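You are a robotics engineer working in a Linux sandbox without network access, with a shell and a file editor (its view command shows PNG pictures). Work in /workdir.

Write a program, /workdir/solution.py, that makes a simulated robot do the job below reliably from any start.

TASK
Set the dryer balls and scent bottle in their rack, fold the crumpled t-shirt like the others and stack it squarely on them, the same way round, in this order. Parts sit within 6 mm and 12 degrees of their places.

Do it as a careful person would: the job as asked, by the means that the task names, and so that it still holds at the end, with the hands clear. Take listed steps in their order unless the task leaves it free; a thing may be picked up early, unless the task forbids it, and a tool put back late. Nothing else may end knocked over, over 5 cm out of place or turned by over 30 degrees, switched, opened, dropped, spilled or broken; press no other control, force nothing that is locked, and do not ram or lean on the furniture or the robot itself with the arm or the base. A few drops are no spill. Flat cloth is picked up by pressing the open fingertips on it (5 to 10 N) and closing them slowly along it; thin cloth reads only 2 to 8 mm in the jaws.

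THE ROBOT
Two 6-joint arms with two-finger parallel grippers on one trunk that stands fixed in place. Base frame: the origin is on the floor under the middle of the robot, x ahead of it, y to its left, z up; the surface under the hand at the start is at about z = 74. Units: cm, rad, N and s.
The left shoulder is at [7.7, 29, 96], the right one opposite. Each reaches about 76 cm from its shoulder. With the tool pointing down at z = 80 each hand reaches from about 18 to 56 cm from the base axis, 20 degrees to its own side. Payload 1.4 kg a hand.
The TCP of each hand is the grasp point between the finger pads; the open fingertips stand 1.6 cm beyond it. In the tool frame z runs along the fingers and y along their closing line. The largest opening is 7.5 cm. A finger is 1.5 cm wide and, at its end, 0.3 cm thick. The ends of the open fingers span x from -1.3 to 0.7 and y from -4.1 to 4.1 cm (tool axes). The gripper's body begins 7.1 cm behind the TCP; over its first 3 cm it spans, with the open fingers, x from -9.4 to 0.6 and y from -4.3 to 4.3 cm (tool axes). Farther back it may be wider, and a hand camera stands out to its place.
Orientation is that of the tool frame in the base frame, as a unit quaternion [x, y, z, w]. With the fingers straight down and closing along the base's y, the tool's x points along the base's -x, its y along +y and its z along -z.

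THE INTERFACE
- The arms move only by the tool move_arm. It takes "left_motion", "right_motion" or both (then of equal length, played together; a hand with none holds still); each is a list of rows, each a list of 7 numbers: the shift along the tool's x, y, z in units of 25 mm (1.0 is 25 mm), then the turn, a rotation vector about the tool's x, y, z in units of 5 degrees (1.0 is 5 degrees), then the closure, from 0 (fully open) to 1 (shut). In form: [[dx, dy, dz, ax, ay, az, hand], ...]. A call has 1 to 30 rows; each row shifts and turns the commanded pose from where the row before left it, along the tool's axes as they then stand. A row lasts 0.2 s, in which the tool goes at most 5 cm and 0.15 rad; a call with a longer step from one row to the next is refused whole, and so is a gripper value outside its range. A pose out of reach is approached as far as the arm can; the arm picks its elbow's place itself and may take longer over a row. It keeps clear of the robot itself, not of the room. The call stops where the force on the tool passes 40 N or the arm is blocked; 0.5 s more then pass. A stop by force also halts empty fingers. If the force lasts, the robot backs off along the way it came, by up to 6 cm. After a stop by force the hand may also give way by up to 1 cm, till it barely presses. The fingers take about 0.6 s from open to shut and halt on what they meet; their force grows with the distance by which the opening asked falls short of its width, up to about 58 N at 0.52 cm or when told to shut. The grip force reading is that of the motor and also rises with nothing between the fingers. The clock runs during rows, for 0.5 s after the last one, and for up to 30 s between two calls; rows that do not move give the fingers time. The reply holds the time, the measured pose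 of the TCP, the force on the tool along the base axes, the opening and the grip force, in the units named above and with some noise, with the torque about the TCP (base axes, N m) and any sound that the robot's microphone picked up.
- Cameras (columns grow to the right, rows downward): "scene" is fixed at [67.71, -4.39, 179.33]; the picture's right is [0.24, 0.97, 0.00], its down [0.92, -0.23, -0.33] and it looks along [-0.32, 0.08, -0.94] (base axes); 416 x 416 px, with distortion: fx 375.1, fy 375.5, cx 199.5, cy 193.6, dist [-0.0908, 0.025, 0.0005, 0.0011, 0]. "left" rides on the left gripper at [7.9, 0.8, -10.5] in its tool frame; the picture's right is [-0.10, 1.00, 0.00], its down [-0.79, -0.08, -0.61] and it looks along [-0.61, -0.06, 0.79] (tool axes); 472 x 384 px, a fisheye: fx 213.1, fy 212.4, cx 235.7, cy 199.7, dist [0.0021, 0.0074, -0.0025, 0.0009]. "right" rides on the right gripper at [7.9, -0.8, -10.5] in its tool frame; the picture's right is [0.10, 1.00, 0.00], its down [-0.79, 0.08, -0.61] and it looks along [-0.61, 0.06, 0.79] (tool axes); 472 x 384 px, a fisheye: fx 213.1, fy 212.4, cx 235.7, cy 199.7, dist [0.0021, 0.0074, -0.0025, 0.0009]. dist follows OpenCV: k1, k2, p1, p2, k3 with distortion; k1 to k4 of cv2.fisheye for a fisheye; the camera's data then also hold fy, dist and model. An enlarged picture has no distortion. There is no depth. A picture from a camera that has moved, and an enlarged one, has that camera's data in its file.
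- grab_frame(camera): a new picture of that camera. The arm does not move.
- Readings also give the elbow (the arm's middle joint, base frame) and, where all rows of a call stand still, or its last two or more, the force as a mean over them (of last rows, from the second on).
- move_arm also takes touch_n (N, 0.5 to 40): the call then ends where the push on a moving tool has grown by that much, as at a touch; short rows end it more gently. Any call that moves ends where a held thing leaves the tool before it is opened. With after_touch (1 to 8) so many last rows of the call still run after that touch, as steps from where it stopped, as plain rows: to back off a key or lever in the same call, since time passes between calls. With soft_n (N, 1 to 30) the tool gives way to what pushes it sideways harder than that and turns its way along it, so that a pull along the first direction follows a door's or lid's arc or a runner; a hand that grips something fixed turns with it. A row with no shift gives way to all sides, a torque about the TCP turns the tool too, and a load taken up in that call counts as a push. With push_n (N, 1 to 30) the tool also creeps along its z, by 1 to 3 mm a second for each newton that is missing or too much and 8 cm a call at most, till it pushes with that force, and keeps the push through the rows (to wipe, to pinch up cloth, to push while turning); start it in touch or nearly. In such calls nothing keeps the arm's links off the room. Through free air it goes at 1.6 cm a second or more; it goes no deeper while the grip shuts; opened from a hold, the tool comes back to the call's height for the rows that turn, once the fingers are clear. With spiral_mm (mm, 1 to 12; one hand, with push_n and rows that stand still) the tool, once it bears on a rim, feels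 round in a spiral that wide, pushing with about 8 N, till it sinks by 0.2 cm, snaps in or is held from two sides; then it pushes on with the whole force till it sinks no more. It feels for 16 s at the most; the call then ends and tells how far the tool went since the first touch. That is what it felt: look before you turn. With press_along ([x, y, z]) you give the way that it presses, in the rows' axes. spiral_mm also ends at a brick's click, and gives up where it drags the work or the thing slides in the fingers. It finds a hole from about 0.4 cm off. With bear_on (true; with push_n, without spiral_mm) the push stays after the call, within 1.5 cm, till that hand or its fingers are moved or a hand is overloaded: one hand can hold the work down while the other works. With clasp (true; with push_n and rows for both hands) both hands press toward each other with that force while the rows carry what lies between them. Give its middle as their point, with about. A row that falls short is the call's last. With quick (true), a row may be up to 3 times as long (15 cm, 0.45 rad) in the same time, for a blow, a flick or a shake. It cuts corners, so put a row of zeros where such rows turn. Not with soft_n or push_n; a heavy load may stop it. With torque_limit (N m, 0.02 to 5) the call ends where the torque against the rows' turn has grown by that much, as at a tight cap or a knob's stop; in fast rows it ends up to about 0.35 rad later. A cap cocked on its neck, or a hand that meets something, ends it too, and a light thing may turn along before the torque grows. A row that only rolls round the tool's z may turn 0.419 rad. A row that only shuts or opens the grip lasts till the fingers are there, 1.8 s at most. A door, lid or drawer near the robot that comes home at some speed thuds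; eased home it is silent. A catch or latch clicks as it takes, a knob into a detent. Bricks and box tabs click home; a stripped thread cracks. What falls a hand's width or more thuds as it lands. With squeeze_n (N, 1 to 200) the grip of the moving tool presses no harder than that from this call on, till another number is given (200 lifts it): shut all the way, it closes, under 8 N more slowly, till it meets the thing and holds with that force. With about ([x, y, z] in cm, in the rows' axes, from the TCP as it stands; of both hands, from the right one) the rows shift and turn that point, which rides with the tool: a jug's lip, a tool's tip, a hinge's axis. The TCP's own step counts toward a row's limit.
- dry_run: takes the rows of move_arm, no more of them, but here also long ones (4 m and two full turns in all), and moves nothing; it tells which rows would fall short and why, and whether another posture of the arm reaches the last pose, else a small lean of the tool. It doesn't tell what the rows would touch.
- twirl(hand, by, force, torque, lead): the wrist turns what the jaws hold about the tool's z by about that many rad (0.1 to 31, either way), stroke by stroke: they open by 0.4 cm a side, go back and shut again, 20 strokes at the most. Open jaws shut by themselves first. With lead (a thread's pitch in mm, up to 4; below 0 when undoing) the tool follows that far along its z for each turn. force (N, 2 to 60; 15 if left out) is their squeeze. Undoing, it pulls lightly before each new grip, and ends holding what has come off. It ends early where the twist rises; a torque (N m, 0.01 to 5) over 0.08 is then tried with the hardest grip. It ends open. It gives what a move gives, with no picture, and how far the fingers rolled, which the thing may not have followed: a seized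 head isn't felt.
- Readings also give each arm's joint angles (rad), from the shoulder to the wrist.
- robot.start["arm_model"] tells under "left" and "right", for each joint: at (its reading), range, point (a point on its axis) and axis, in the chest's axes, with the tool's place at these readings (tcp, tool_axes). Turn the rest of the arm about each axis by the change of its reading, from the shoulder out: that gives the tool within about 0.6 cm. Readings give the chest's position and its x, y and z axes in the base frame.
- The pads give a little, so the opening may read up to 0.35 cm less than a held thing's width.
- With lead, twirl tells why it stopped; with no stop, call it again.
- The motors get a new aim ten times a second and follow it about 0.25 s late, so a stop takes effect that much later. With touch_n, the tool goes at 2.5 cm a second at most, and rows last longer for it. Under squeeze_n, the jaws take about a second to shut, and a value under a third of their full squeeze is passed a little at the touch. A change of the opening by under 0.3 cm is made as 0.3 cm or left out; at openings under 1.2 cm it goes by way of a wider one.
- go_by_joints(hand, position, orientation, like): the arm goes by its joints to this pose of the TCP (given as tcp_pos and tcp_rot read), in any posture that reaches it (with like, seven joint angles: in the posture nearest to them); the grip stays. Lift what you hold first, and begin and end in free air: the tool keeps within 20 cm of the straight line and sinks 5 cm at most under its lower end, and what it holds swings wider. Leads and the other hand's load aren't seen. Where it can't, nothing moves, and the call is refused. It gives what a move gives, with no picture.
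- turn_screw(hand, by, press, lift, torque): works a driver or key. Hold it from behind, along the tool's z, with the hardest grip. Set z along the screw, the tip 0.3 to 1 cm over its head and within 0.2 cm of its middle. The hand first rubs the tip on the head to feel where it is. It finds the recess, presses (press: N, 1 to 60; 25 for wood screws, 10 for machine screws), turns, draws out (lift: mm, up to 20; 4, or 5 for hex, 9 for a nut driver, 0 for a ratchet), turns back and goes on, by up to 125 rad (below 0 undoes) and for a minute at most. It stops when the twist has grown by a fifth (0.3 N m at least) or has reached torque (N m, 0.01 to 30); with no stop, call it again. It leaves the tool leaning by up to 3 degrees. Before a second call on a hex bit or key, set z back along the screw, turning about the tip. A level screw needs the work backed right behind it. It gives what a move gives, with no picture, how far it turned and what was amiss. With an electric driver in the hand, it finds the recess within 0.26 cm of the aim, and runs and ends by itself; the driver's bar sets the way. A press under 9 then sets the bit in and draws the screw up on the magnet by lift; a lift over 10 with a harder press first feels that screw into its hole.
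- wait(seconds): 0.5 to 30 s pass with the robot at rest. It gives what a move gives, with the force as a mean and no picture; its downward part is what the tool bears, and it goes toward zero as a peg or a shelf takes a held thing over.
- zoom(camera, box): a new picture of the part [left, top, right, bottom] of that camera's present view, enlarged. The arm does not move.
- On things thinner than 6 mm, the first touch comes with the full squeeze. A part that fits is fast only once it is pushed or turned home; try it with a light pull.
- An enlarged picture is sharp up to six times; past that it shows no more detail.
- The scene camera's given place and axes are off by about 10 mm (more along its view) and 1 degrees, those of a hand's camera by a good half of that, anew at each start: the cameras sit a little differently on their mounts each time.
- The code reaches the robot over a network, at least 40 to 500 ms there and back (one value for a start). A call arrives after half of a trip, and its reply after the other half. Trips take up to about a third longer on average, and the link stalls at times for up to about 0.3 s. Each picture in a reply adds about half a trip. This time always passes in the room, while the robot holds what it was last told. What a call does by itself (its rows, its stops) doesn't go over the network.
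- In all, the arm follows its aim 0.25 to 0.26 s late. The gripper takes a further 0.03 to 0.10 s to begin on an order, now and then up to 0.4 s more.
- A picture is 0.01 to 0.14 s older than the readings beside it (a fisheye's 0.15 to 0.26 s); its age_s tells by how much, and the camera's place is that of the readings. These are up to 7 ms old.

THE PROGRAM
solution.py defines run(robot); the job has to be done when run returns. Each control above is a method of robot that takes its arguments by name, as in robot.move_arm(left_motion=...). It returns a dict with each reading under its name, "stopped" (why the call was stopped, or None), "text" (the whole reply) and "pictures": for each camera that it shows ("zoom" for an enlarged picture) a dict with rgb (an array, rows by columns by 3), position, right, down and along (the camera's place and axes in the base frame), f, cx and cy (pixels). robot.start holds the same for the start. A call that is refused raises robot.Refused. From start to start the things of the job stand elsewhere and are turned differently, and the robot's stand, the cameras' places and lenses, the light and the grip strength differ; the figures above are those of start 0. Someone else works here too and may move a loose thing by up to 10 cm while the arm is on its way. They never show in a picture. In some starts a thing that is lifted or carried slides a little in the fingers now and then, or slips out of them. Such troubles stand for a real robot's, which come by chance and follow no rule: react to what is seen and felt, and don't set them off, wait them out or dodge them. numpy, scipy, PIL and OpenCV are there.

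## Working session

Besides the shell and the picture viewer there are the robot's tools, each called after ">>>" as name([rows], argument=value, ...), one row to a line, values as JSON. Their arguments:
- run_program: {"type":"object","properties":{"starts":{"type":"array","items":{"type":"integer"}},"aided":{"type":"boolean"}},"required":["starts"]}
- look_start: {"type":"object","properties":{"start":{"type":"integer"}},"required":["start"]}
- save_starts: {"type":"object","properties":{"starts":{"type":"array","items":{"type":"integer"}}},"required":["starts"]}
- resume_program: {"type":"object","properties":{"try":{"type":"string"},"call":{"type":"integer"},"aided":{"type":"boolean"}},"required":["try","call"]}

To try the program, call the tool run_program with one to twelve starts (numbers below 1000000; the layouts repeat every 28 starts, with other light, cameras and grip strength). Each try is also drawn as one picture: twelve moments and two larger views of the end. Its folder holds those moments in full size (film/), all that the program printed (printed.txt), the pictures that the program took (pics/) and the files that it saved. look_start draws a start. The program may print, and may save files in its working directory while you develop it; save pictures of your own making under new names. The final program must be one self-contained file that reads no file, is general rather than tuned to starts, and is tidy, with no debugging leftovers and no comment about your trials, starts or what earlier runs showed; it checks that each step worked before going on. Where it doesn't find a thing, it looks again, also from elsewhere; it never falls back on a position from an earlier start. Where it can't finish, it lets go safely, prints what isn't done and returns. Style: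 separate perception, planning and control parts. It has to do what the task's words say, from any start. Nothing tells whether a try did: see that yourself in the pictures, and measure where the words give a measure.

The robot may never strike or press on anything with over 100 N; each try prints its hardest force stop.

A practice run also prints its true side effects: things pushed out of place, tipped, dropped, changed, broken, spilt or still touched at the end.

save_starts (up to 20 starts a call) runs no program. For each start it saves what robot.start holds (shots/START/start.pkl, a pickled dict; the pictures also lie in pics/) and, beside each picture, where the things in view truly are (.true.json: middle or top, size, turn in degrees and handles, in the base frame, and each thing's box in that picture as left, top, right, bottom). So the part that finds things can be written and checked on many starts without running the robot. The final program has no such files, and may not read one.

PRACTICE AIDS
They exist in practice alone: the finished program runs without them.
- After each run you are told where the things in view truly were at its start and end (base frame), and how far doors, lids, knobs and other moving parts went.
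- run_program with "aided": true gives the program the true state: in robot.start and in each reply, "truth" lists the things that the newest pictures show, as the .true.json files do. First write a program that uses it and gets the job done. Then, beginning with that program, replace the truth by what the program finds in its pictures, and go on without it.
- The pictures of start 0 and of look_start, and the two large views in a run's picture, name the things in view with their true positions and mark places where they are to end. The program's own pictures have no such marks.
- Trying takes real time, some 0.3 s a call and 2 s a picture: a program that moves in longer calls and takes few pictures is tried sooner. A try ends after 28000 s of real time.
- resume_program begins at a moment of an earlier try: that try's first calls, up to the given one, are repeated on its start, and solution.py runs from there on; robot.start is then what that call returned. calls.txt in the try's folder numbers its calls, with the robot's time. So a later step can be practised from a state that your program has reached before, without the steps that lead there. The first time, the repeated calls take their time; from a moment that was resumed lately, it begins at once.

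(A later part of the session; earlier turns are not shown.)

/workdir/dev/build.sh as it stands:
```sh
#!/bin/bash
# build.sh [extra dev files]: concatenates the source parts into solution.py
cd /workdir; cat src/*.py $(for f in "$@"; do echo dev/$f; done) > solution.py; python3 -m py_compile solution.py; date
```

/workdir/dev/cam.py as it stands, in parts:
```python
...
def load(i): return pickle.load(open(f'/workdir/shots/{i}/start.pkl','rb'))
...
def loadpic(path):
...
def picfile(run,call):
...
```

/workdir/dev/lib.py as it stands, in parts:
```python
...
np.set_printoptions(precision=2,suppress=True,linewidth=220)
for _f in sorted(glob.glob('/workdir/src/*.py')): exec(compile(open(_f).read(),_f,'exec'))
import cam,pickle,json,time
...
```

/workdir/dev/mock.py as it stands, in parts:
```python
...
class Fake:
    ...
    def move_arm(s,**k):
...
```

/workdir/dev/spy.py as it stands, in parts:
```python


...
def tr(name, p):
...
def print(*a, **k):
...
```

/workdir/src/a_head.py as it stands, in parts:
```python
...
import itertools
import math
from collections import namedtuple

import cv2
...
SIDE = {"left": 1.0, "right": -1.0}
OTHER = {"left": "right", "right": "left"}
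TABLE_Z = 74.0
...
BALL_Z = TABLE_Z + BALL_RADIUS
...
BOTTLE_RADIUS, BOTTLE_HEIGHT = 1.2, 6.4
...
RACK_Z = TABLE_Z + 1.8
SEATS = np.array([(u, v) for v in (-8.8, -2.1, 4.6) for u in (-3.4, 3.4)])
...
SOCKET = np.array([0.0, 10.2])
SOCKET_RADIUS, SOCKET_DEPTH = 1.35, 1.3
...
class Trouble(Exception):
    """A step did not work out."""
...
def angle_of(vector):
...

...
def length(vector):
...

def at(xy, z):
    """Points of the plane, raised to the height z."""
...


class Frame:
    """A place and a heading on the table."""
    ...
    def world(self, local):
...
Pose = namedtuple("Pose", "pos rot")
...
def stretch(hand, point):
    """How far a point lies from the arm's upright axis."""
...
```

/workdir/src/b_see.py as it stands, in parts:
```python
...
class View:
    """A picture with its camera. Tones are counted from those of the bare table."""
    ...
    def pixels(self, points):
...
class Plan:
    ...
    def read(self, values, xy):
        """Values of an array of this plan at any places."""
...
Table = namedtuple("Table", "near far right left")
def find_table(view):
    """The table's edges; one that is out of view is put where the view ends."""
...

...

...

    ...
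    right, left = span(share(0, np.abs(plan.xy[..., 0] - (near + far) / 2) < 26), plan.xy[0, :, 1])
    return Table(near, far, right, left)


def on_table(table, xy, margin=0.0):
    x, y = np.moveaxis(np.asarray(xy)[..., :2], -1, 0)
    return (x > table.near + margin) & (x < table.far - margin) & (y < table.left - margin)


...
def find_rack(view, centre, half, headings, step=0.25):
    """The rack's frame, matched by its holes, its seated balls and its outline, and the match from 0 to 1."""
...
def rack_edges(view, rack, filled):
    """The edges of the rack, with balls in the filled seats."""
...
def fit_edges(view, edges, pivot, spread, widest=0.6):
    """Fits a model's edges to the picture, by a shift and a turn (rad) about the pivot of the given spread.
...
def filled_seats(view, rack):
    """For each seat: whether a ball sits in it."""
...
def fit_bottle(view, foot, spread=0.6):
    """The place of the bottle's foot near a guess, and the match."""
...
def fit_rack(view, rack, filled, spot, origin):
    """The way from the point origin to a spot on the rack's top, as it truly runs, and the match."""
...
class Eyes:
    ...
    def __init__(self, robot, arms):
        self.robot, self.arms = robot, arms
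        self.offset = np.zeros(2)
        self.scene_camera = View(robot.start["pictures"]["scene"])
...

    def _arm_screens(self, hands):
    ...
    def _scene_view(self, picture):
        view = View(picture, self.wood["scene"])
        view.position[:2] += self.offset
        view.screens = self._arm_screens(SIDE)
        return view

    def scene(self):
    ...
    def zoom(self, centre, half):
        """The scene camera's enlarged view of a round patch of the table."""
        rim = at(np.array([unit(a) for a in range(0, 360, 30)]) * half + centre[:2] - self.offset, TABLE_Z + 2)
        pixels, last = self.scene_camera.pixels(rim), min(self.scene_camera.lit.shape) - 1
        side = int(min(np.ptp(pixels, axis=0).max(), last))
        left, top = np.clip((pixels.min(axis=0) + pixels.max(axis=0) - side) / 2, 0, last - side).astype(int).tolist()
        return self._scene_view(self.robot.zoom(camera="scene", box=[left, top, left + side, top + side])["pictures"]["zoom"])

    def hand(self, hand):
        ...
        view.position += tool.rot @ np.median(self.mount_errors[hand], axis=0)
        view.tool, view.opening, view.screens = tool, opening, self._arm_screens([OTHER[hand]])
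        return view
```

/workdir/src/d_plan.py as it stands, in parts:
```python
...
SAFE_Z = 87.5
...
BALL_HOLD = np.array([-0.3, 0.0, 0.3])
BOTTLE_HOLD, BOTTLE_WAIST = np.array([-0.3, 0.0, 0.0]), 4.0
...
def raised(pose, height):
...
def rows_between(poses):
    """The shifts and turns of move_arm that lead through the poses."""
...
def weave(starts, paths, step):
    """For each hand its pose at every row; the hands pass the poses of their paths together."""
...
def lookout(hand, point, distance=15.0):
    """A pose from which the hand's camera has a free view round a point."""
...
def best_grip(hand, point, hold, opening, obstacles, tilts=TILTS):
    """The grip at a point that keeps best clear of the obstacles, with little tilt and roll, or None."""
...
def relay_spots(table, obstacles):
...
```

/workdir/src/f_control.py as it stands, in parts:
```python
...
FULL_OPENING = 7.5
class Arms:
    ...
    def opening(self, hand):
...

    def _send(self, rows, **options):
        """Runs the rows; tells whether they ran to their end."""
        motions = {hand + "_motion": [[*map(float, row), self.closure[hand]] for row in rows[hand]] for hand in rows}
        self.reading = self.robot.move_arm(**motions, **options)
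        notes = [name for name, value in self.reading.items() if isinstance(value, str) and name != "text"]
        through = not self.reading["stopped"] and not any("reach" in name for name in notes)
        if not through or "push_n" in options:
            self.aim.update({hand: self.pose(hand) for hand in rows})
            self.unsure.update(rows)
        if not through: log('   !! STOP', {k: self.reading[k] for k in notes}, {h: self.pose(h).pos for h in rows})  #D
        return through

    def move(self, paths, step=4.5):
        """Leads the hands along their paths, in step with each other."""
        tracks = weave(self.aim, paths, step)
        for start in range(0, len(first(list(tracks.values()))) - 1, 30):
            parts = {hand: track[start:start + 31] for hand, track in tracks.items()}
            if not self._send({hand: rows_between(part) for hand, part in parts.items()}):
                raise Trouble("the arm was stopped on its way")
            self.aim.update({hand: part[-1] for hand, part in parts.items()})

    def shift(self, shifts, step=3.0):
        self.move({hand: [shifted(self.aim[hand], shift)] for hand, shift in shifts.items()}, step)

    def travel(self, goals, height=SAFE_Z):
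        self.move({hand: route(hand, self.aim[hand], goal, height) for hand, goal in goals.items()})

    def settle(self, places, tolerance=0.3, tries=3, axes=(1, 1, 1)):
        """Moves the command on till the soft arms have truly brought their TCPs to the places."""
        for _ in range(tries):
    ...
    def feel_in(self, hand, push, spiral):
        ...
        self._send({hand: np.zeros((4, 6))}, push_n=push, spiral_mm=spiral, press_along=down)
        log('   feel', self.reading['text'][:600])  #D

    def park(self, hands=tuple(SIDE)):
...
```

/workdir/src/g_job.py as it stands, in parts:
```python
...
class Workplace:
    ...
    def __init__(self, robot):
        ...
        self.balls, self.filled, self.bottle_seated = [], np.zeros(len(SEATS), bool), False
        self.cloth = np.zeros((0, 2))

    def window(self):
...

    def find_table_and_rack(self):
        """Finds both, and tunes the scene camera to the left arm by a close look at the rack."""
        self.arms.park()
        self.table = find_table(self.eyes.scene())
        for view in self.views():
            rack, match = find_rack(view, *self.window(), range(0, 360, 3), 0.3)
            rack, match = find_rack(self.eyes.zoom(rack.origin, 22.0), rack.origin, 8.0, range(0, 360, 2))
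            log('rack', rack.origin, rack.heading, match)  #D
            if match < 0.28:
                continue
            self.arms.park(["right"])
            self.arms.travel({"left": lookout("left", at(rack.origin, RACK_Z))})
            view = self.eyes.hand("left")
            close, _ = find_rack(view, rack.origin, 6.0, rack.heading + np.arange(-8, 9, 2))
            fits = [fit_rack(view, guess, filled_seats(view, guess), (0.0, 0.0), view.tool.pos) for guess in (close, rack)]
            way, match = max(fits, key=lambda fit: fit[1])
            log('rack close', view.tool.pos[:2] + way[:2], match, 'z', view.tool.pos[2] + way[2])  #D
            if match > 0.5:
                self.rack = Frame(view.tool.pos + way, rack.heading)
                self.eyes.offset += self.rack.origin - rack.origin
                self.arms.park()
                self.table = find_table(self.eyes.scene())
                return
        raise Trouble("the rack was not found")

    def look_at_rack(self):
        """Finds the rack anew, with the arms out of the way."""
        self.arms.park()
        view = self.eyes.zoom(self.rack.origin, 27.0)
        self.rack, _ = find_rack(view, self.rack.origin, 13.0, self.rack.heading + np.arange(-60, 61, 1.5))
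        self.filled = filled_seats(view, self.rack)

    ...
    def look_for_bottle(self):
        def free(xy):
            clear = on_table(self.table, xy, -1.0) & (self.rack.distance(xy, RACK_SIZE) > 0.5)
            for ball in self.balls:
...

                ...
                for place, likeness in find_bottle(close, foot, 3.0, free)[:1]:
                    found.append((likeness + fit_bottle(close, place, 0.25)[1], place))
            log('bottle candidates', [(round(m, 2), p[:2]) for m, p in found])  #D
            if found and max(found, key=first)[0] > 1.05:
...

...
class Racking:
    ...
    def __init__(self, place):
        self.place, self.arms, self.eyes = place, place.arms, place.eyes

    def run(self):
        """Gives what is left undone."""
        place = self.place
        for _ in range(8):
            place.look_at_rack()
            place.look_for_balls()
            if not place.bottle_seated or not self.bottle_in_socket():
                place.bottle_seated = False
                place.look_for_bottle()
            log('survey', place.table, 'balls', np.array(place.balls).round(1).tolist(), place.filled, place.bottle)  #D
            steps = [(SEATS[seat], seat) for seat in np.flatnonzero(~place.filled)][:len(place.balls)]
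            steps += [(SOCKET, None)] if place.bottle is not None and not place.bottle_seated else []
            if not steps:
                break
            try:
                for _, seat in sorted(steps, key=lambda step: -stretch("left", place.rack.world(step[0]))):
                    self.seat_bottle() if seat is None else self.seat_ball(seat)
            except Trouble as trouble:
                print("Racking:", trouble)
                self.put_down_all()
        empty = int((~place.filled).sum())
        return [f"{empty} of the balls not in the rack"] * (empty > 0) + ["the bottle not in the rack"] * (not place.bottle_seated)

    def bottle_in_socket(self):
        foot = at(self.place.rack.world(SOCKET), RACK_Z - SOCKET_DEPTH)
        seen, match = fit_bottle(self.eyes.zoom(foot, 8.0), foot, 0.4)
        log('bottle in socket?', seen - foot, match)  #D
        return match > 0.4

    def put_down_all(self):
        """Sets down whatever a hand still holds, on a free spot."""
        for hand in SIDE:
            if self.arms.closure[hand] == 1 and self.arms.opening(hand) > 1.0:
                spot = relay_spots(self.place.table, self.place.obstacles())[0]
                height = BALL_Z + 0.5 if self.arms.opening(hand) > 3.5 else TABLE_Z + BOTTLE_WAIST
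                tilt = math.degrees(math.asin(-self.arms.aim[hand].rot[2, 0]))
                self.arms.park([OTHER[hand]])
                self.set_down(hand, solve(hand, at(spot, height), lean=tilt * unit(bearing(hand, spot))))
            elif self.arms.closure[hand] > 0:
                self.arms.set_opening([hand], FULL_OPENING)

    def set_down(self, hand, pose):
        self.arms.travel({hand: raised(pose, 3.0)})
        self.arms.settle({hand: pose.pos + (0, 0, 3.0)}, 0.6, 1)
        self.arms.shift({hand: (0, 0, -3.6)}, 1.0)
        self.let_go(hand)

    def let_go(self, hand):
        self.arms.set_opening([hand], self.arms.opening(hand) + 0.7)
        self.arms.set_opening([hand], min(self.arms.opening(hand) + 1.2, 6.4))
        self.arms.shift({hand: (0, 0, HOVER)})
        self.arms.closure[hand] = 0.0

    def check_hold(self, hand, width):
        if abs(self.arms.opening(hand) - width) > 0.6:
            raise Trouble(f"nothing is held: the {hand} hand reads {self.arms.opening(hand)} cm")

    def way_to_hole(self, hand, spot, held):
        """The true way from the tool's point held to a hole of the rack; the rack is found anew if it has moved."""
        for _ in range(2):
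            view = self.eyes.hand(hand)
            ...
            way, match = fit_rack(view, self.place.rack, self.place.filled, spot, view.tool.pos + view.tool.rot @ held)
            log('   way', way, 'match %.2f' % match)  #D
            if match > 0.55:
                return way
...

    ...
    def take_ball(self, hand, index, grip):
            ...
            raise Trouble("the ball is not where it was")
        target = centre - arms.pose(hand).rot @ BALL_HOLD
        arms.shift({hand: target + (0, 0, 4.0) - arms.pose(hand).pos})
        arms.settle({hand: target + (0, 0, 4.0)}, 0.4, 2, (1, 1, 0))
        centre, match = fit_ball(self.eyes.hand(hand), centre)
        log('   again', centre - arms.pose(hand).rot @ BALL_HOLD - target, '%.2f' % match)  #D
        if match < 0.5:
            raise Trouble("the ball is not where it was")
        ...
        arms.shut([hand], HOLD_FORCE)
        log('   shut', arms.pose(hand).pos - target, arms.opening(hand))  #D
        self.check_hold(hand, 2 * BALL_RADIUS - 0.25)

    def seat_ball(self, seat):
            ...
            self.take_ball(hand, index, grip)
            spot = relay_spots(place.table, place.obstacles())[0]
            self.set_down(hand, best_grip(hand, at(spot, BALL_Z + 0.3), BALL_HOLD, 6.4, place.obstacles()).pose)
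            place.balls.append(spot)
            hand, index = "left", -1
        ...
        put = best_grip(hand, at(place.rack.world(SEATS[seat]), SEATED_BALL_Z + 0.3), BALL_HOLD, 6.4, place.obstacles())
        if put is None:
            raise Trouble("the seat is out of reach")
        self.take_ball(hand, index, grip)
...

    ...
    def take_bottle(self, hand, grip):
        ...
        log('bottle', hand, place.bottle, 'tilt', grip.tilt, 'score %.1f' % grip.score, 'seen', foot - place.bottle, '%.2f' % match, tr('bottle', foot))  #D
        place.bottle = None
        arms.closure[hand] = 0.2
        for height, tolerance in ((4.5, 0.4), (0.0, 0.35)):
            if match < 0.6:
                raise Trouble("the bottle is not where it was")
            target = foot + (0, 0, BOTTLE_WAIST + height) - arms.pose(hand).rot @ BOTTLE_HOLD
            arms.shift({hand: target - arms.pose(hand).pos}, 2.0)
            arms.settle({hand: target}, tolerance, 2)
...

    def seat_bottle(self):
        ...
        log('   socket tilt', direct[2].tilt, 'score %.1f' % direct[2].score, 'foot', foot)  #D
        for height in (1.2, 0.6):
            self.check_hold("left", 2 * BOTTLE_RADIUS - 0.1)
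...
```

View /workdir/view/a.png

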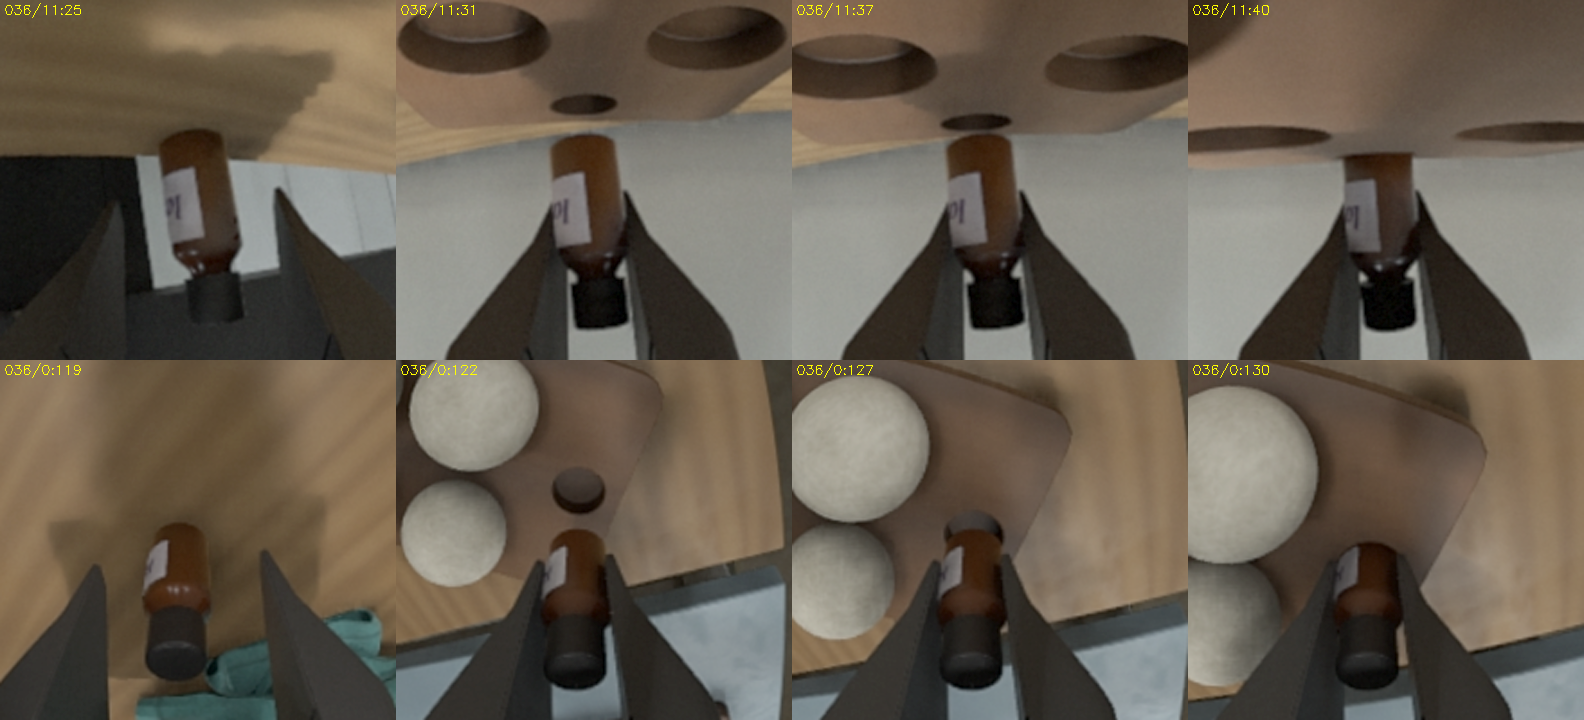

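```bash
cd /workdir; cat > dev/ed.py <<'E'
def sub(f,*pairs):
    f='/workdir/src/'+f+'.py'; s=open(f).read()
    for a,b in zip(pairs[::2],pairs[1::2]):
        assert s.count(a)==1,(f,s.count(a),a[:70]); s=s.replace(a,b)
    open(f,'w').write(s)
def between(f,a,b,new):
    f='/workdir/src/'+f+'.py'; s=open(f).read(); assert s.count(a)==1,(f,s.count(a),a); i=s.index(a); j=s.index(b,i+1) if b else len(s)
    open(f,'w').write(s[:i]+new+s[j:])
E
cd dev; python3 - <<'E'
from ed import *
sub('a_head',"import math\n","import math\nimport re\n")
sub('b_see',"self.offset = np.zeros(2)","self.offset = np.zeros(3)","view.position[:2] += self.offset","view.position += self.offset",
"* half + centre[:2] - self.offset, TABLE_Z + 2)","* half + centre[:2], TABLE_Z + 2) - self.offset",
"        view.screens = self._arm_screens(SIDE)\n","        view.screens = self._arm_screens(SIDE)\n        keep(view, self.wood['scene'])  #D\n",
"self._arm_screens([OTHER[hand]])\n","self._arm_screens([OTHER[hand]])\n        keep(view, self.wood[hand])  #D\n")
between('f_control','    def _send(','    def shift(','''    def _send(self, rows, **options):
        motions = {hand + "_motion": [[*map(float, row), self.closure[hand]] for row in rows[hand]] for hand in rows}
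        self.reading = self.robot.move_arm(**motions, **options)
        if self.reading["stopped"] or "push_n" in options:
            log('   !! STOP', self.reading["stopped"], {h: self.pose(h).pos for h in rows})  #D
            self.aim.update({hand: self.pose(hand) for hand in rows})
            self.unsure.update(rows)

    def _short_row(self):
        """The number of the row that fell short of its pose in the last call, or None."""
        notes = [value for name, value in self.reading.items() if "out of reach" in name]
        if notes: log('   !! SHORT', {k: v for k, v in self.reading.items() if "out of reach" in k}, {h: self.pose(h).pos for h in SIDE})  #D
        return min((int(number) for note in notes for number in re.findall(r"\\d+", note)[:1]), default=None)

    def move(self, paths, step=4.5):
        """Leads the hands along their paths, in step with each other."""
        tracks = weave(self.aim, paths, step)
        for start in range(0, min(map(len, tracks.values())) - 1, 30):
            parts = {hand: track[start:start + 31] for hand, track in tracks.items()}
            self._send({hand: rows_between(part) for hand, part in parts.items()})
            if self.reading["stopped"]:
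                raise Trouble("the arm was " + self.reading["stopped"])
            short = self._short_row()
            self.aim.update({hand: part[min(short or 30, len(part) - 1)] for hand, part in parts.items()})
            if short:
                self.unsure.update(parts)
                raise Trouble("the arm fell short of a pose")

''')
sub('f_control',"        log('   feel', self.reading['text'][:600])  #D\n","")
between('g_job','    def find_table_and_rack(','    def look_at_rack(','''    def find_table_and_rack(self):
        """Finds both, and tunes the scene camera to the left arm by a close look at the rack."""
        self.arms.park()
        self.table = find_table(self.eyes.scene())
        for view in self.views():
            rack, match = find_rack(view, *self.window(), range(0, 360, 3), 0.3)
            view = self.eyes.zoom(rack.origin, 20.0)
            rack, match = find_rack(view, rack.origin, 8.0, range(0, 360, 2))
            log('rack', rack.origin, rack.heading, match)  #D
            if match < 0.28:
                continue
            middle, turn, _ = fit_edges(view, rack_edges(view, rack, filled_seats(view, rack)), at(rack.origin, RACK_Z),
                                        (0.8, 0.8, 2.0, 0.01, 0.01, 0.03), 0.3)
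            rack = Frame(rack.origin, rack.heading + angle_of(turn[:, 0]))
            self.arms.park(["right"])
            self.arms.travel({"left": lookout("left", at(rack.origin, RACK_Z))})
            view = self.eyes.hand("left")
            close, _ = find_rack(view, rack.origin, 6.0, rack.heading + np.arange(-8, 9, 2))
            guesses = [Frame(origin, rack.heading) for origin in (close.origin, rack.origin)]
            way, match = max((fit_rack(view, guess, filled_seats(view, guess), (0.0, 0.0), view.tool.pos) for guess in guesses),
                             key=last)
            log('rack close', view.tool.pos + way, '%.2f' % match, 'scene', middle, tr('rack', view.tool.pos + way))  #D
            if match > 0.5:
                self.rack = Frame(view.tool.pos + way, rack.heading)
                self.eyes.offset += at(self.rack.origin, RACK_Z) - middle
                self.arms.park()
                self.table = find_table(self.eyes.scene())
                return
        raise Trouble("the rack was not found")

''')
sub('a_head',"def at(xy, z):","def last(items):\n    return items[-1]\n\n\ndef at(xy, z):")
sub('b_see',"pixels, last = self.scene_camera.pixels(rim), min(self.scene_camera.lit.shape) - 1","pixels, most = self.scene_camera.pixels(rim), min(self.scene_camera.lit.shape) - 1","max(), last))","max(), most))","0, last - side)","0, most - side)",
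"    return Table(near, far, right, left)","    return Table(*map(float, (near, far, right, left)))","(y < table.left - margin)","(y < table.left - max(margin, 0.0))")
sub('g_job',"        self.cloth = np.zeros((0, 2))\n","        self.cloth, self.false_bottles = np.zeros((0, 2)), []\n",
"found.append((likeness + fit_bottle(close, place, 0.25)[1], place))","doubt = 0.25 * sum(length(place - other) < 2.0 for other in self.false_bottles)\n                    found.append((likeness + fit_bottle(close, place, 0.25)[1] - doubt, place))",
"clear = on_table(self.table, xy, -1.0) & (self","clear = on_table(self.table, xy, -1.0) & (xy[..., 1] < self.table.left - 2) & (self",
"[(round(m, 2), p[:2]) for m, p in found]","[(round(m, 2), p[:2].round().tolist()) for m, p in sorted(found, key=first)[::-1][:2]]",
"> 1.05:","> 0.95:")
between('g_job','        self.place, self.arms, self.eyes = place, place.arms, place.eyes\n\n    def run','    def bottle_in_socket','''        self.place, self.arms, self.eyes = place, place.arms, place.eyes
        self.tilts, self.residuals = {}, []

    def run(self):
        """Gives what is left undone."""
        place, failures = self.place, {"ball": 0, "bottle": 0}
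        for _ in range(14):
            place.look_at_rack()
            place.look_for_balls()
            place.bottle_seated = place.bottle_seated and self.bottle_in_socket()
            if not place.bottle_seated and failures["bottle"] < 5:
                place.look_for_bottle()
            log('survey', np.array(place.table), 'balls', len(place.balls), place.filled * 1, place.bottle)  #D
            steps = [("ball", seat, SEATS[seat]) for seat in np.flatnonzero(~place.filled)] * (failures["ball"] < 9)
            steps += [("bottle", None, SOCKET)] * (place.bottle is not None and not place.bottle_seated and failures["bottle"] < 5)
            steps = [step for step in steps if place.balls or step[0] == "bottle"]
            if not steps:
                break
            steps.sort(key=lambda step: (failures[step[0]] // 2, -stretch("left", place.rack.world(step[2]))))
            for kind, seat, _ in steps:
                try:
                    if kind == "bottle":
                        self.seat_bottle()
                    elif place.balls:
                        self.seat_ball(seat)
                except Trouble as trouble:
                    print(f"Racking a {kind}: {trouble}.")
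                    failures[kind] += 1
                    self.put_down_all()
                    break
        if self.residuals:
            self.eyes.offset[:2] += np.median(self.residuals, axis=0)
        empty = int((~place.filled).sum())
        return [f"{empty} of the balls not in the rack"] * (empty > 0) + ["the bottle not in the rack"] * (not place.bottle_seated)

''')
between('g_job','    def put_down_all(','    def let_go(','''    def put_down_all(self):
        """Sets down whatever a hand still holds, on a free spot."""
        for hand in SIDE:
            if self.arms.closure[hand] == 1 and self.arms.opening(hand) > 1.0:
                self.set_aside(hand)
            elif self.arms.closure[hand] > 0:
                self.arms.shift({hand: (0, 0, max(0.0, SAFE_Z - self.arms.aim[hand].pos[2]))})
                self.arms.set_opening([hand], FULL_OPENING)

    def set_aside(self, hand):
        """Sets the held ball or bottle down where both hands reach it. Gives that spot."""
        obstacles, options = self.place.obstacles(), []
        for spot in relay_spots(self.place.table, obstacles)[::3]:
            if self.arms.opening(hand) > 3.5:
                grip = best_grip(hand, at(spot, BALL_Z + 0.3), BALL_HOLD, 6.4, obstacles)
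            else:
                grip = best_grip(hand, at(spot, TABLE_Z + BOTTLE_WAIST), BOTTLE_HOLD, 4.0, obstacles, [self.tilts[hand]])
            options += [(grip.score - 0.01 * len(options), grip.pose, spot)] if grip else []
        if not options:
            raise Trouble("there is no free spot on the table")
        _, pose, spot = max(options, key=first)
        self.set_down(hand, pose)
        return spot

    def set_down(self, hand, pose):
        self.arms.travel({hand: raised(pose, 3.0)})
        self.arms.settle({hand: pose.pos + (0, 0, 3.0)}, 0.6, 1)
        self.arms.shift({hand: (0, 0, -3.4 if self.arms.opening(hand) > 3.5 else -4.6)}, 1.0)
        self.let_go(hand)

''')
sub('g_job','''            spot = relay_spots(place.table, place.obstacles())[0]
            self.set_down(hand, best_grip(hand, at(spot, BALL_Z + 0.3), BALL_HOLD, 6.4, place.obstacles()).pose)
''','''            spot = self.set_aside(hand)
''',"        if put is None:\n","        if put is None or grip is None:\n",
"        target = centre - arms.pose(hand).rot @ BALL_HOLD\n        arms.shift({hand: target + (0, 0, 4.0)","        self.residuals.append(centre[:2] - expected)\n        target = centre - arms.pose(hand).rot @ BALL_HOLD\n        arms.shift({hand: target + (0, 0, 4.0)",
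"        log('   again', centre - arms.pose(hand).rot @ BALL_HOLD - target, '%.2f' % match)  #D\n","        if match < .8 or length(centre - arms.pose(hand).rot @ BALL_HOLD - target) > .8: log('   again', centre - arms.pose(hand).rot @ BALL_HOLD - target, '%.2f' % match)  #D\n",
"        log('   shut', arms.pose(hand).pos - target, arms.opening(hand))  #D\n","",
"            log('   way', way, 'match %.2f' % match)  #D\n","            if match < .7 or spot is SOCKET: log('   way', way, 'match %.2f' % match)  #D\n",
"        place.bottle = None\n        arms.closure","        if match < 0.6:\n            place.false_bottles.append(place.bottle)\n        place.bottle, self.tilts[hand] = None, grip.tilt\n        arms.closure")
between('g_job',"        for height in (1.2, 0.6):",None,'''        self.insert_bottle(foot)
        self.let_go("left")
        self.eyes.hand("left"); log('   truth', tr('bottle', socket + (0, 0, 3.2)))  #D
        place.bottle, place.bottle_seated = socket, True

    def insert_bottle(self, foot):
        arms = self.arms
        for height in (1.2, 0.6):
            self.check_hold("left", 2 * BOTTLE_RADIUS - 0.1)
            mouth = self.way_to_hole("left", SOCKET, foot) + arms.pose("left").pos
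            arms.shift({"left": mouth + (0, 0, height) - arms.pose("left").pos}, 1.5)
            arms.settle({"left": mouth + (0, 0, height)}, 0.15, 4, (1, 1, 0.3))
        self.eyes.hand("left"); log('   above', arms.pose("left").pos - mouth, tr('bottle', at(self.place.rack.world(SOCKET), 77.7)))  #D
        arms.shift({"left": (0, 0, mouth[2] - arms.pose("left").pos[2] - SOCKET_DEPTH - 1.2)}, 0.5)
        self.eyes.hand("left"); log('   down', arms.pose("left").pos - mouth, arms.reading['left_ft_force'], tr('bottle', at(self.place.rack.world(SOCKET), 77.7)))  #D
        if mouth[2] - arms.pose("left").pos[2] < SOCKET_DEPTH - 0.2 and abs(self.tilts["left"]) < 25:
            arms.feel_in("left", 8.0, 8.0)
            self.eyes.hand("left"); log('   felt', arms.pose("left").pos - mouth, tr('bottle', at(self.place.rack.world(SOCKET), 77.7)))  #D


''')
E
cat >> spy.py <<'E'
def keep(view, wood):
    d = {k: v for k, v in vars(view).items() if k not in ('tone', 'lit')}
    if d['tool'] is not None: d['tool'] = tuple(d['tool'])
    pickle.dump((_S['n'], d, wood, _S['truth']), open('views.pkl', 'ab'))
E
cat >> lib.py <<'E'
log=lambda *a:None
def views(run):
    out={}; f=open('/workdir/runs/'+run.replace('/','_start')+'/views.pkl','rb')
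    while True:
        try: r=pickle.load(f); out[r[0]]=r
        except EOFError: return out
def getview(run,call):
    V=views(run); n,d,wood,truth=V[max(k for k in V if k<=call)]; p=cam.loadpic(cam.picfile(run,n)); v=View(p,wood); vars(v).update(d); v.rgb=p['rgb']; v.truth=truth
    if v.tool is not None: v.tool=Pose(*v.tool)
    return v
E
./build.sh spy.py
```

```text
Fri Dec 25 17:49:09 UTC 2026
```

>>> run_program(starts=[11,1,5,10,14,20,6,4], aided=true)

```text
start 11: the program ran to its end; ended at 276 s after 188 calls; force stops 0; side effects: none; picture: runs/037_start11/film.png
truly, at the start (base frame, cm): wooden ball rack middle [61.0, 17.3, 74.9], turned -113.0 degrees; wool dryer ball middle [32.1, 14.3, 76.6], turned -162.0 degrees; wool dryer ball middle [39.8, 11.0, 76.6], turned -94.0 degrees; wool dryer ball middle [29.9, -7.4, 76.6], turned 8.0 degrees; wool dryer ball middle [41.3, 2.7, 76.6], turned 70.0 degrees; wool dryer ball middle [53.4, -0.5, 76.6], turned -77.0 degrees; wool dryer ball middle [42.6, -26.8, 76.6], turned 177.0 degrees; scent bottle middle [22.0, -0.6, 77.2], turned -113.0 degrees; teal t-shirt middle [50.7, -17.5, 76.2], its own corners (two of the hem, then the upper outer ends) [[45.7, -20.0, 74.3], [51.1, -17.0, 74.2], [54.1, -23.7, 74.1], [46.1, -6.1, 74.2]], the middle of its top edge [55.2, -13.9, 74.2], 22% lying open; folded teal t-shirt middle [52.4, -45.1, 77.1], turned -88.0 degrees; folded teal t-shirt middle [52.2, -44.8, 75.0], turned -91.0 degrees
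truly, at the end (base frame, cm): wooden ball rack middle [60.9, 17.3, 74.9], turned -113.0 degrees; wool dryer ball middle [63.8, 12.5, 77.5], turned -86.0 degrees; wool dryer ball middle [57.8, 15.0, 77.5], turned -130.0 degrees; wool dryer ball middle [73.6, 17.8, 78.4], turned 74.0 degrees; wool dryer ball middle [60.3, 21.2, 77.5], turned 99.0 degrees; wool dryer ball middle [66.5, 18.6, 77.5], turned -36.0 degrees; wool dryer ball middle [42.6, -26.8, 76.6], turned 177.0 degrees; scent bottle middle [70.2, 13.4, 77.7], turned 15.0 degrees; teal t-shirt middle [50.7, -17.5, 76.2], its own corners (two of the hem, then the upper outer ends) [[45.7, -20.0, 74.3], [51.1, -17.0, 74.2], [54.1, -23.7, 74.1], [46.1, -6.1, 74.2]], the middle of its top edge [55.2, -13.9, 74.2], 22% lying open; wooden tray middle [40.0, 73.0, 75.1], turned -90.0 degrees; folded teal t-shirt middle [52.4, -45.1, 77.1], turned -88.0 degrees; folded teal t-shirt middle [52.2, -44.8, 75.0], turned -91.0 degrees
Racking a ball: the ball is not where it was.
Racking a ball: the ball is not where it was.
Racking a ball: the ball is not where it was.
Racking a ball: the ball is not where it was.
Racking a ball: the ball is not where it was.
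Racking a ball: the ball is not where it was.
Racking a ball: the ball is not where it was.
Racking a ball: the ball is not where it was.
Racking a ball: the ball is not where it was.
Not done: 2 of the balls not in the rack

start 1: the program ran to its end; ended at 292 s after 190 calls; force stops 0; side effects: none; picture: runs/037_start1/film.png
truly, at the start (base frame, cm): wooden ball rack middle [59.0, 29.1, 74.9], turned 78.0 degrees; wool dryer ball middle [48.3, 6.1, 76.6], turned -13.0 degrees; wool dryer ball middle [33.5, -2.9, 76.6], turned -130.0 degrees; wool dryer ball middle [61.0, 9.6, 76.6], turned -63.0 degrees; wool dryer ball middle [42.5, -3.1, 76.6], turned 58.0 degrees; wool dryer ball middle [42.2, -13.2, 76.6], turned -74.0 degrees; wool dryer ball middle [44.7, -23.3, 76.6], turned -38.0 degrees; scent bottle middle [55.1, -32.2, 77.2], turned -172.0 degrees; teal t-shirt middle [61.8, -19.5, 76.2], its own corners (two of the hem, then the upper outer ends) [[56.6, -21.4, 74.3], [62.2, -18.9, 74.2], [64.6, -25.9, 74.1], [58.3, -7.7, 74.2]], the middle of its top edge [66.6, -16.3, 74.2], 22% lying open; folded teal t-shirt middle [52.1, -48.0, 77.1], turned -82.0 degrees; folded teal t-shirt middle [52.1, -47.1, 75.0], turned -84.0 degrees
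truly, at the end (base frame, cm): wooden ball rack middle [59.0, 29.1, 74.9], turned 78.0 degrees; wool dryer ball middle [61.6, 31.9, 77.5], turned 40.0 degrees; wool dryer ball middle [68.0, 30.6, 77.5], turned -93.0 degrees; wool dryer ball middle [53.9, 26.8, 77.5], turned -82.0 degrees; wool dryer ball middle [66.6, 24.0, 77.5], turned 146.0 degrees; wool dryer ball middle [60.3, 25.5, 77.5], turned -67.0 degrees; wool dryer ball middle [55.3, 33.3, 77.5], turned 27.0 degrees; scent bottle middle [50.7, 32.1, 77.7], turned 45.0 degrees; teal t-shirt middle [61.8, -19.5, 76.2], its own corners (two of the hem, then the upper outer ends) [[56.6, -21.4, 74.3], [62.2, -18.9, 74.2], [64.6, -25.9, 74.1], [58.3, -7.7, 74.2]], the middle of its top edge [66.6, -16.3, 74.2], 22% lying open; folded teal t-shirt middle [52.1, -48.0, 77.1], turned -82.0 degrees; folded teal t-shirt middle [52.1, -47.1, 75.0], turned -84.0 degrees; wooden tray middle [50.0, 73.0, 75.1], turned -90.0 degrees
Done.

start 5: the program ran to its end; ended at 354 s after 225 calls; force stops 0; side effects: none; picture: runs/037_start5/film.png
truly, at the start (base frame, cm): wooden ball rack middle [40.8, 1.0, 74.9], turned 98.0 degrees; wool dryer ball middle [60.7, -14.8, 76.6], turned 80.0 degrees; wool dryer ball middle [46.1, -15.7, 76.6], turned -77.0 degrees; wool dryer ball middle [60.9, -5.5, 76.6], turned 21.0 degrees; wool dryer ball middle [32.1, -14.6, 76.6], turned -140.0 degrees; wool dryer ball middle [30.6, -25.5, 76.6], turned -121.0 degrees; wool dryer ball middle [36.9, -48.0, 76.6], turned 153.0 degrees; scent bottle middle [37.9, -36.6, 77.2], turned -31.0 degrees; teal t-shirt middle [52.2, -34.0, 76.2], its own corners (two of the hem, then the upper outer ends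) [[47.1, -36.3, 74.3], [52.6, -33.4, 74.2], [55.4, -40.2, 74.1], [47.8, -22.5, 74.1]], the middle of its top edge [56.7, -30.5, 74.2], 22% lying open; wooden tray middle [45.0, 53.0, 75.1], turned -90.0 degrees
truly, at the end (base frame, cm): wooden ball rack middle [40.8, 1.0, 74.9], turned 98.0 degrees; wool dryer ball middle [42.3, 4.6, 77.5], turned 152.0 degrees; wool dryer ball middle [36.9, -2.9, 77.5], turned -11.0 degrees; wool dryer ball middle [35.9, 3.6, 77.4], turned -17.0 degrees; wool dryer ball middle [49.7, -1.1, 77.5], turned -134.0 degrees; wool dryer ball middle [48.7, 5.5, 77.5], turned -134.0 degrees; wool dryer ball middle [43.3, -1.9, 77.5], turned -72.0 degrees; scent bottle middle [31.0, -0.3, 77.7], turned -35.0 degrees; teal t-shirt middle [52.2, -34.0, 76.2], its own corners (two of the hem, then the upper outer ends) [[47.1, -36.3, 74.3], [52.6, -33.4, 74.2], [55.4, -40.2, 74.1], [47.8, -22.5, 74.1]], the middle of its top edge [56.7, -30.5, 74.2], 22% lying open; wooden tray middle [45.0, 53.0, 75.1], turned -90.0 degrees; folded teal t-shirt middle [47.6, -74.9, 77.1], turned -117.0 degrees; folded teal t-shirt middle [47.4, -74.0, 75.0], turned -120.0 degrees
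Done.

start 10: the program ran to its end; ended at 226 s after 187 calls; force stops 0; side effects: none; picture: runs/037_start10/film.png
truly, at the start (base frame, cm): wooden ball rack middle [58.4, 26.0, 74.9], turned -123.0 degrees; wool dryer ball middle [38.9, 26.8, 76.6], turned 129.0 degrees; wool dryer ball middle [47.7, 6.2, 76.6], turned -158.0 degrees; wool dryer ball middle [58.7, 4.8, 76.6], turned 151.0 degrees; wool dryer ball middle [32.0, 4.4, 76.6], turned -41.0 degrees; wool dryer ball middle [32.6, -3.8, 76.6], turned -2.0 degrees; wool dryer ball middle [32.5, -12.6, 76.6], turned 67.0 degrees; scent bottle middle [35.3, -26.3, 77.2], turned -19.0 degrees; teal t-shirt middle [52.2, -14.0, 76.2], its own corners (two of the hem, then the upper outer ends) [[47.1, -16.4, 74.3], [52.6, -13.4, 74.2], [55.4, -20.2, 74.1], [47.8, -2.5, 74.1]], the middle of its top edge [56.7, -10.5, 74.2], 22% lying open
truly, at the end (base frame, cm): wooden ball rack middle [58.5, 26.0, 74.9], turned -122.0 degrees; wool dryer ball middle [64.0, 26.4, 77.5], turned 102.0 degrees; wool dryer ball middle [55.0, 24.3, 77.5], turned -82.0 degrees; wool dryer ball middle [49.5, 27.8, 77.5], turned 119.0 degrees; wool dryer ball middle [58.5, 29.9, 77.5], turned -10.0 degrees; wool dryer ball middle [60.5, 20.9, 77.5], turned -59.0 degrees; wool dryer ball middle [53.0, 33.3, 77.5], turned 114.0 degrees; scent bottle middle [76.4, -7.0, 75.2], turned 115.0 degrees; teal t-shirt middle [52.2, -14.0, 76.2], its own corners (two of the hem, then the upper outer ends) [[47.1, -16.4, 74.3], [52.6, -13.4, 74.2], [55.4, -20.2, 74.1], [47.8, -2.5, 74.1]], the middle of its top edge [56.7, -10.5, 74.2], 22% lying open; wooden tray middle [45.0, 73.0, 75.1], turned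 -90.0 degrees; folded teal t-shirt middle [49.8, -51.6, 77.1], turned -71.0 degrees; folded teal t-shirt middle [49.6, -51.0, 75.0], turned -74.0 degrees
Done.

start 14: the program ran to its end; ended at 339 s after 231 calls; force stops 0; side effects: none; picture: runs/037_start14/film.png
truly, at the start (base frame, cm): wooden ball rack middle [55.9, 34.9, 74.9], turned 93.0 degrees; wool dryer ball middle [47.6, 3.8, 76.6], turned -4.0 degrees; wool dryer ball middle [67.3, 3.4, 76.6], turned -174.0 degrees; wool dryer ball middle [53.1, 21.6, 76.6], turned 3.0 degrees; wool dryer ball middle [41.5, 19.9, 76.6], turned 33.0 degrees; wool dryer ball middle [43.2, -5.8, 76.6], turned 35.0 degrees; wool dryer ball middle [35.1, -21.6, 76.6], turned -111.0 degrees; scent bottle middle [42.5, -15.3, 77.2], turned 22.0 degrees; teal t-shirt middle [57.2, -14.0, 76.2], its own corners (two of the hem, then the upper outer ends) [[52.1, -16.4, 74.3], [57.6, -13.4, 74.2], [60.4, -20.2, 74.1], [52.8, -2.5, 74.1]], the middle of its top edge [61.7, -10.5, 74.2], 22% lying open
truly, at the end (base frame, cm): wooden ball rack middle [55.9, 34.9, 74.9], turned 93.0 degrees; wool dryer ball middle [57.7, 38.3, 77.5], turned 52.0 degrees; wool dryer ball middle [67.3, 3.4, 76.6], turned -174.0 degrees; wool dryer ball middle [64.6, 32.0, 77.6], turned -8.0 degrees; wool dryer ball middle [64.2, 38.5, 77.5], turned 61.0 degrees; wool dryer ball middle [58.0, 31.7, 77.5], turned 56.0 degrees; wool dryer ball middle [51.3, 38.1, 77.5], turned -36.0 degrees; scent bottle middle [47.2, 34.1, 77.9], turned 113.0 degrees; teal t-shirt middle [57.2, -14.0, 76.2], its own corners (two of the hem, then the upper outer ends) [[52.1, -16.4, 74.3], [57.6, -13.4, 74.2], [60.4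, -20.2, 74.1], [52.8, -2.5, 74.1]], the middle of its top edge [61.7, -10.5, 74.2], 22% lying open; wooden tray middle [50.0, 73.0, 75.1], turned -90.0 degrees
Racking a ball: the ball is not where it was.
Racking a ball: the ball is not where it was.
Racking a ball: the ball is not where it was.
Racking a ball: the ball is not where it was.
Racking a ball: the ball is not where it was.
Racking a ball: the ball is not where it was.
Racking a ball: the ball is not where it was.
Racking a ball: the ball is not where it was.
Racking a ball: the ball is not where it was.
Not done: 1 of the balls not in the rack

start 20: the program ran to its end; ended at 244 s after 199 calls; force stops 0; side effects: none; picture: runs/037_start20/film.png
truly, at the start (base frame, cm): wooden ball rack middle [42.1, 14.5, 74.9], turned -78.0 degrees; wool dryer ball middle [22.3, 9.9, 76.6], turned -114.0 degrees; wool dryer ball middle [39.6, -1.9, 76.6], turned 14.0 degrees; wool dryer ball middle [48.8, 0.4, 76.6], turned 49.0 degrees; wool dryer ball middle [27.7, -15.3, 76.6], turned -73.0 degrees; wool dryer ball middle [25.5, -7.5, 76.6], turned -98.0 degrees; wool dryer ball middle [21.4, -28.4, 76.6], turned -167.0 degrees; scent bottle middle [31.5, -30.8, 77.2], turned -88.0 degrees; teal t-shirt middle [42.2, -24.0, 76.2], its own corners (two of the hem, then the upper outer ends) [[37.1, -26.4, 74.3], [42.6, -23.4, 74.2], [45.4, -30.2, 74.1], [37.8, -12.5, 74.1]], the middle of its top edge [46.7, -20.5, 74.2], 22% lying open
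truly, at the end (base frame, cm): wooden ball rack middle [42.1, 14.5, 74.9], turned -79.0 degrees; wool dryer ball middle [40.7, 10.8, 77.5], turned -78.0 degrees; wool dryer ball middle [47.2, 12.1, 77.5], turned 95.0 degrees; wool dryer ball middle [34.4, 9.5, 77.5], turned 86.0 degrees; wool dryer ball middle [39.6, 17.3, 77.5], turned 21.0 degrees; wool dryer ball middle [45.8, 18.6, 77.5], turned 29.0 degrees; wool dryer ball middle [21.4, -28.4, 76.6], turned -167.0 degrees; scent bottle middle [51.5, 16.6, 76.9], turned -99.0 degrees; teal t-shirt middle [42.2, -24.0, 76.2], its own corners (two of the hem, then the upper outer ends) [[37.1, -26.4, 74.3], [42.6, -23.4, 74.2], [45.4, -30.2, 74.1], [37.8, -12.5, 74.1]], the middle of its top edge [46.7, -20.5, 74.2], 22% lying open; wooden tray middle [35.0, 63.0, 75.1], turned -90.0 degrees; folded teal t-shirt middle [43.9, -64.2, 77.1], turned -109.0 degrees; folded teal t-shirt middle [43.7, -63.7, 75.0], turned -111.0 degrees
Racking a ball: the arm fell short of a pose.
Racking a ball: the arm fell short of a pose.
Racking a ball: the arm fell short of a pose.
Racking a ball: the arm fell short of a pose.
Racking a ball: the arm fell short of a pose.
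Racking a ball: the arm fell short of a pose.
Racking a ball: the arm fell short of a pose.
Racking a ball: the arm fell short of a pose.
Racking a ball: the arm fell short of a pose.
Not done: 1 of the balls not in the rack

start 6: the program ran to its end; ended at 312 s after 176 calls; force stops 0; side effects: none; picture: runs/037_start6/film.png
truly, at the start (base frame, cm): wooden ball rack middle [36.3, 18.9, 74.9], turned 176.0 degrees; wool dryer ball middle [42.4, -1.5, 76.6], turned 37.0 degrees; wool dryer ball middle [65.2, -1.3, 76.6], turned 160.0 degrees; wool dryer ball middle [54.1, 4.6, 76.6], turned 12.0 degrees; wool dryer ball middle [37.8, -11.1, 76.6], turned 175.0 degrees; wool dryer ball middle [29.0, -20.3, 76.6], turned -143.0 degrees; wool dryer ball middle [45.3, -39.1, 76.6], turned -176.0 degrees; scent bottle middle [36.3, -25.4, 77.2], turned -50.0 degrees; teal t-shirt middle [54.4, -20.8, 76.2], its own corners (two of the hem, then the upper outer ends) [[49.3, -23.0, 74.3], [54.8, -20.2, 74.2], [57.6, -27.0, 74.1], [50.1, -9.2, 74.2]], the middle of its top edge [59.0, -17.3, 74.2], 22% lying open
truly, at the end (base frame, cm): wooden ball rack middle [36.3, 18.9, 74.9], turned 176.0 degrees; wool dryer ball middle [39.2, 14.1, 77.5], turned 71.0 degrees; wool dryer ball middle [33.6, 27.7, 77.6], turned -119.0 degrees; wool dryer ball middle [40.2, 27.1, 77.5], turned 113.0 degrees; wool dryer ball middle [39.7, 20.5, 77.5], turned 140.0 degrees; wool dryer ball middle [32.7, 14.7, 77.5], turned -57.0 degrees; wool dryer ball middle [33.1, 21.1, 77.5], turned -34.0 degrees; scent bottle middle [37.2, 9.5, 77.7], turned -20.0 degrees; teal t-shirt middle [54.4, -20.8, 76.2], its own corners (two of the hem, then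 the upper outer ends) [[49.3, -23.0, 74.3], [54.8, -20.2, 74.2], [57.6, -27.0, 74.1], [50.1, -9.2, 74.2]], the middle of its top edge [59.0, -17.3, 74.2], 22% lying open; wooden tray middle [45.0, 63.0, 75.1], turned -90.0 degrees; folded teal t-shirt middle [50.8, -65.0, 77.1], turned -82.0 degrees; folded teal t-shirt middle [50.8, -64.1, 75.0], turned -85.0 degrees
Done.

start 4: the program ran to its end; ended at 186 s after 139 calls; force stops 0; side effects: none; picture: runs/037_start4/film.png
truly, at the start (base frame, cm): wooden ball rack middle [31.6, 39.9, 74.9], turned 31.0 degrees; wool dryer ball middle [28.4, 10.7, 76.6], turned -80.0 degrees; wool dryer ball middle [25.9, 20.0, 76.6], turned 52.0 degrees; wool dryer ball middle [44.1, 11.3, 76.6], turned -127.0 degrees; wool dryer ball middle [49.4, 26.0, 76.6], turned -148.0 degrees; wool dryer ball middle [26.2, -24.3, 76.6], turned 19.0 degrees; wool dryer ball middle [28.2, -0.2, 76.6], turned -133.0 degrees; scent bottle middle [26.8, -11.7, 77.2], turned 144.0 degrees; teal t-shirt middle [40.2, -0.9, 76.2], its own corners (two of the hem, then the upper outer ends) [[34.8, -1.9, 74.3], [40.8, -0.4, 74.2], [41.8, -7.7, 74.1], [38.9, 11.4, 74.2]], the middle of its top edge [45.5, 1.4, 74.2], 21% lying open
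truly, at the end (base frame, cm): wooden ball rack middle [31.6, 39.9, 74.9], turned 31.0 degrees; wool dryer ball middle [28.4, 10.7, 76.6], turned -80.0 degrees; wool dryer ball middle [35.5, 39.8, 77.6], turned 21.0 degrees; wool dryer ball middle [44.1, 11.3, 76.6], turned -127.0 degrees; wool dryer ball middle [38.8, 34.2, 77.5], turned -127.0 degrees; wool dryer ball middle [26.2, -24.3, 76.6], turned 19.0 degrees; wool dryer ball middle [28.2, -0.2, 76.6], turned -133.0 degrees; scent bottle middle [26.4, 48.5, 77.7], turned -96.0 degrees; teal t-shirt middle [40.2, -0.9, 76.2], its own corners (two of the hem, then the upper outer ends) [[34.8, -1.9, 74.3], [40.8, -0.4, 74.2], [41.8, -7.7, 74.1], [38.9, 11.4, 74.2]], the middle of its top edge [45.5, 1.4, 74.2], 21% lying open; wooden tray middle [35.0, 83.0, 75.1], turned -90.0 degrees; folded teal t-shirt middle [49.2, -39.5, 77.1], turned -74.0 degrees; folded teal t-shirt middle [49.1, -38.7, 75.0], turned -76.0 degrees
Racking a ball: the ball is not where it was.
Racking a ball: the ball is not where it was.
Racking a ball: the ball is not where it was.
Racking a ball: the ball is not where it was.
Racking a ball: the ball is not where it was.
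Racking a ball: the ball is not where it was.
Racking a ball: the ball is not where it was.
Racking a ball: the ball is not where it was.
Racking a ball: the ball is not where it was.
Not done: 4 of the balls not in the rack
```

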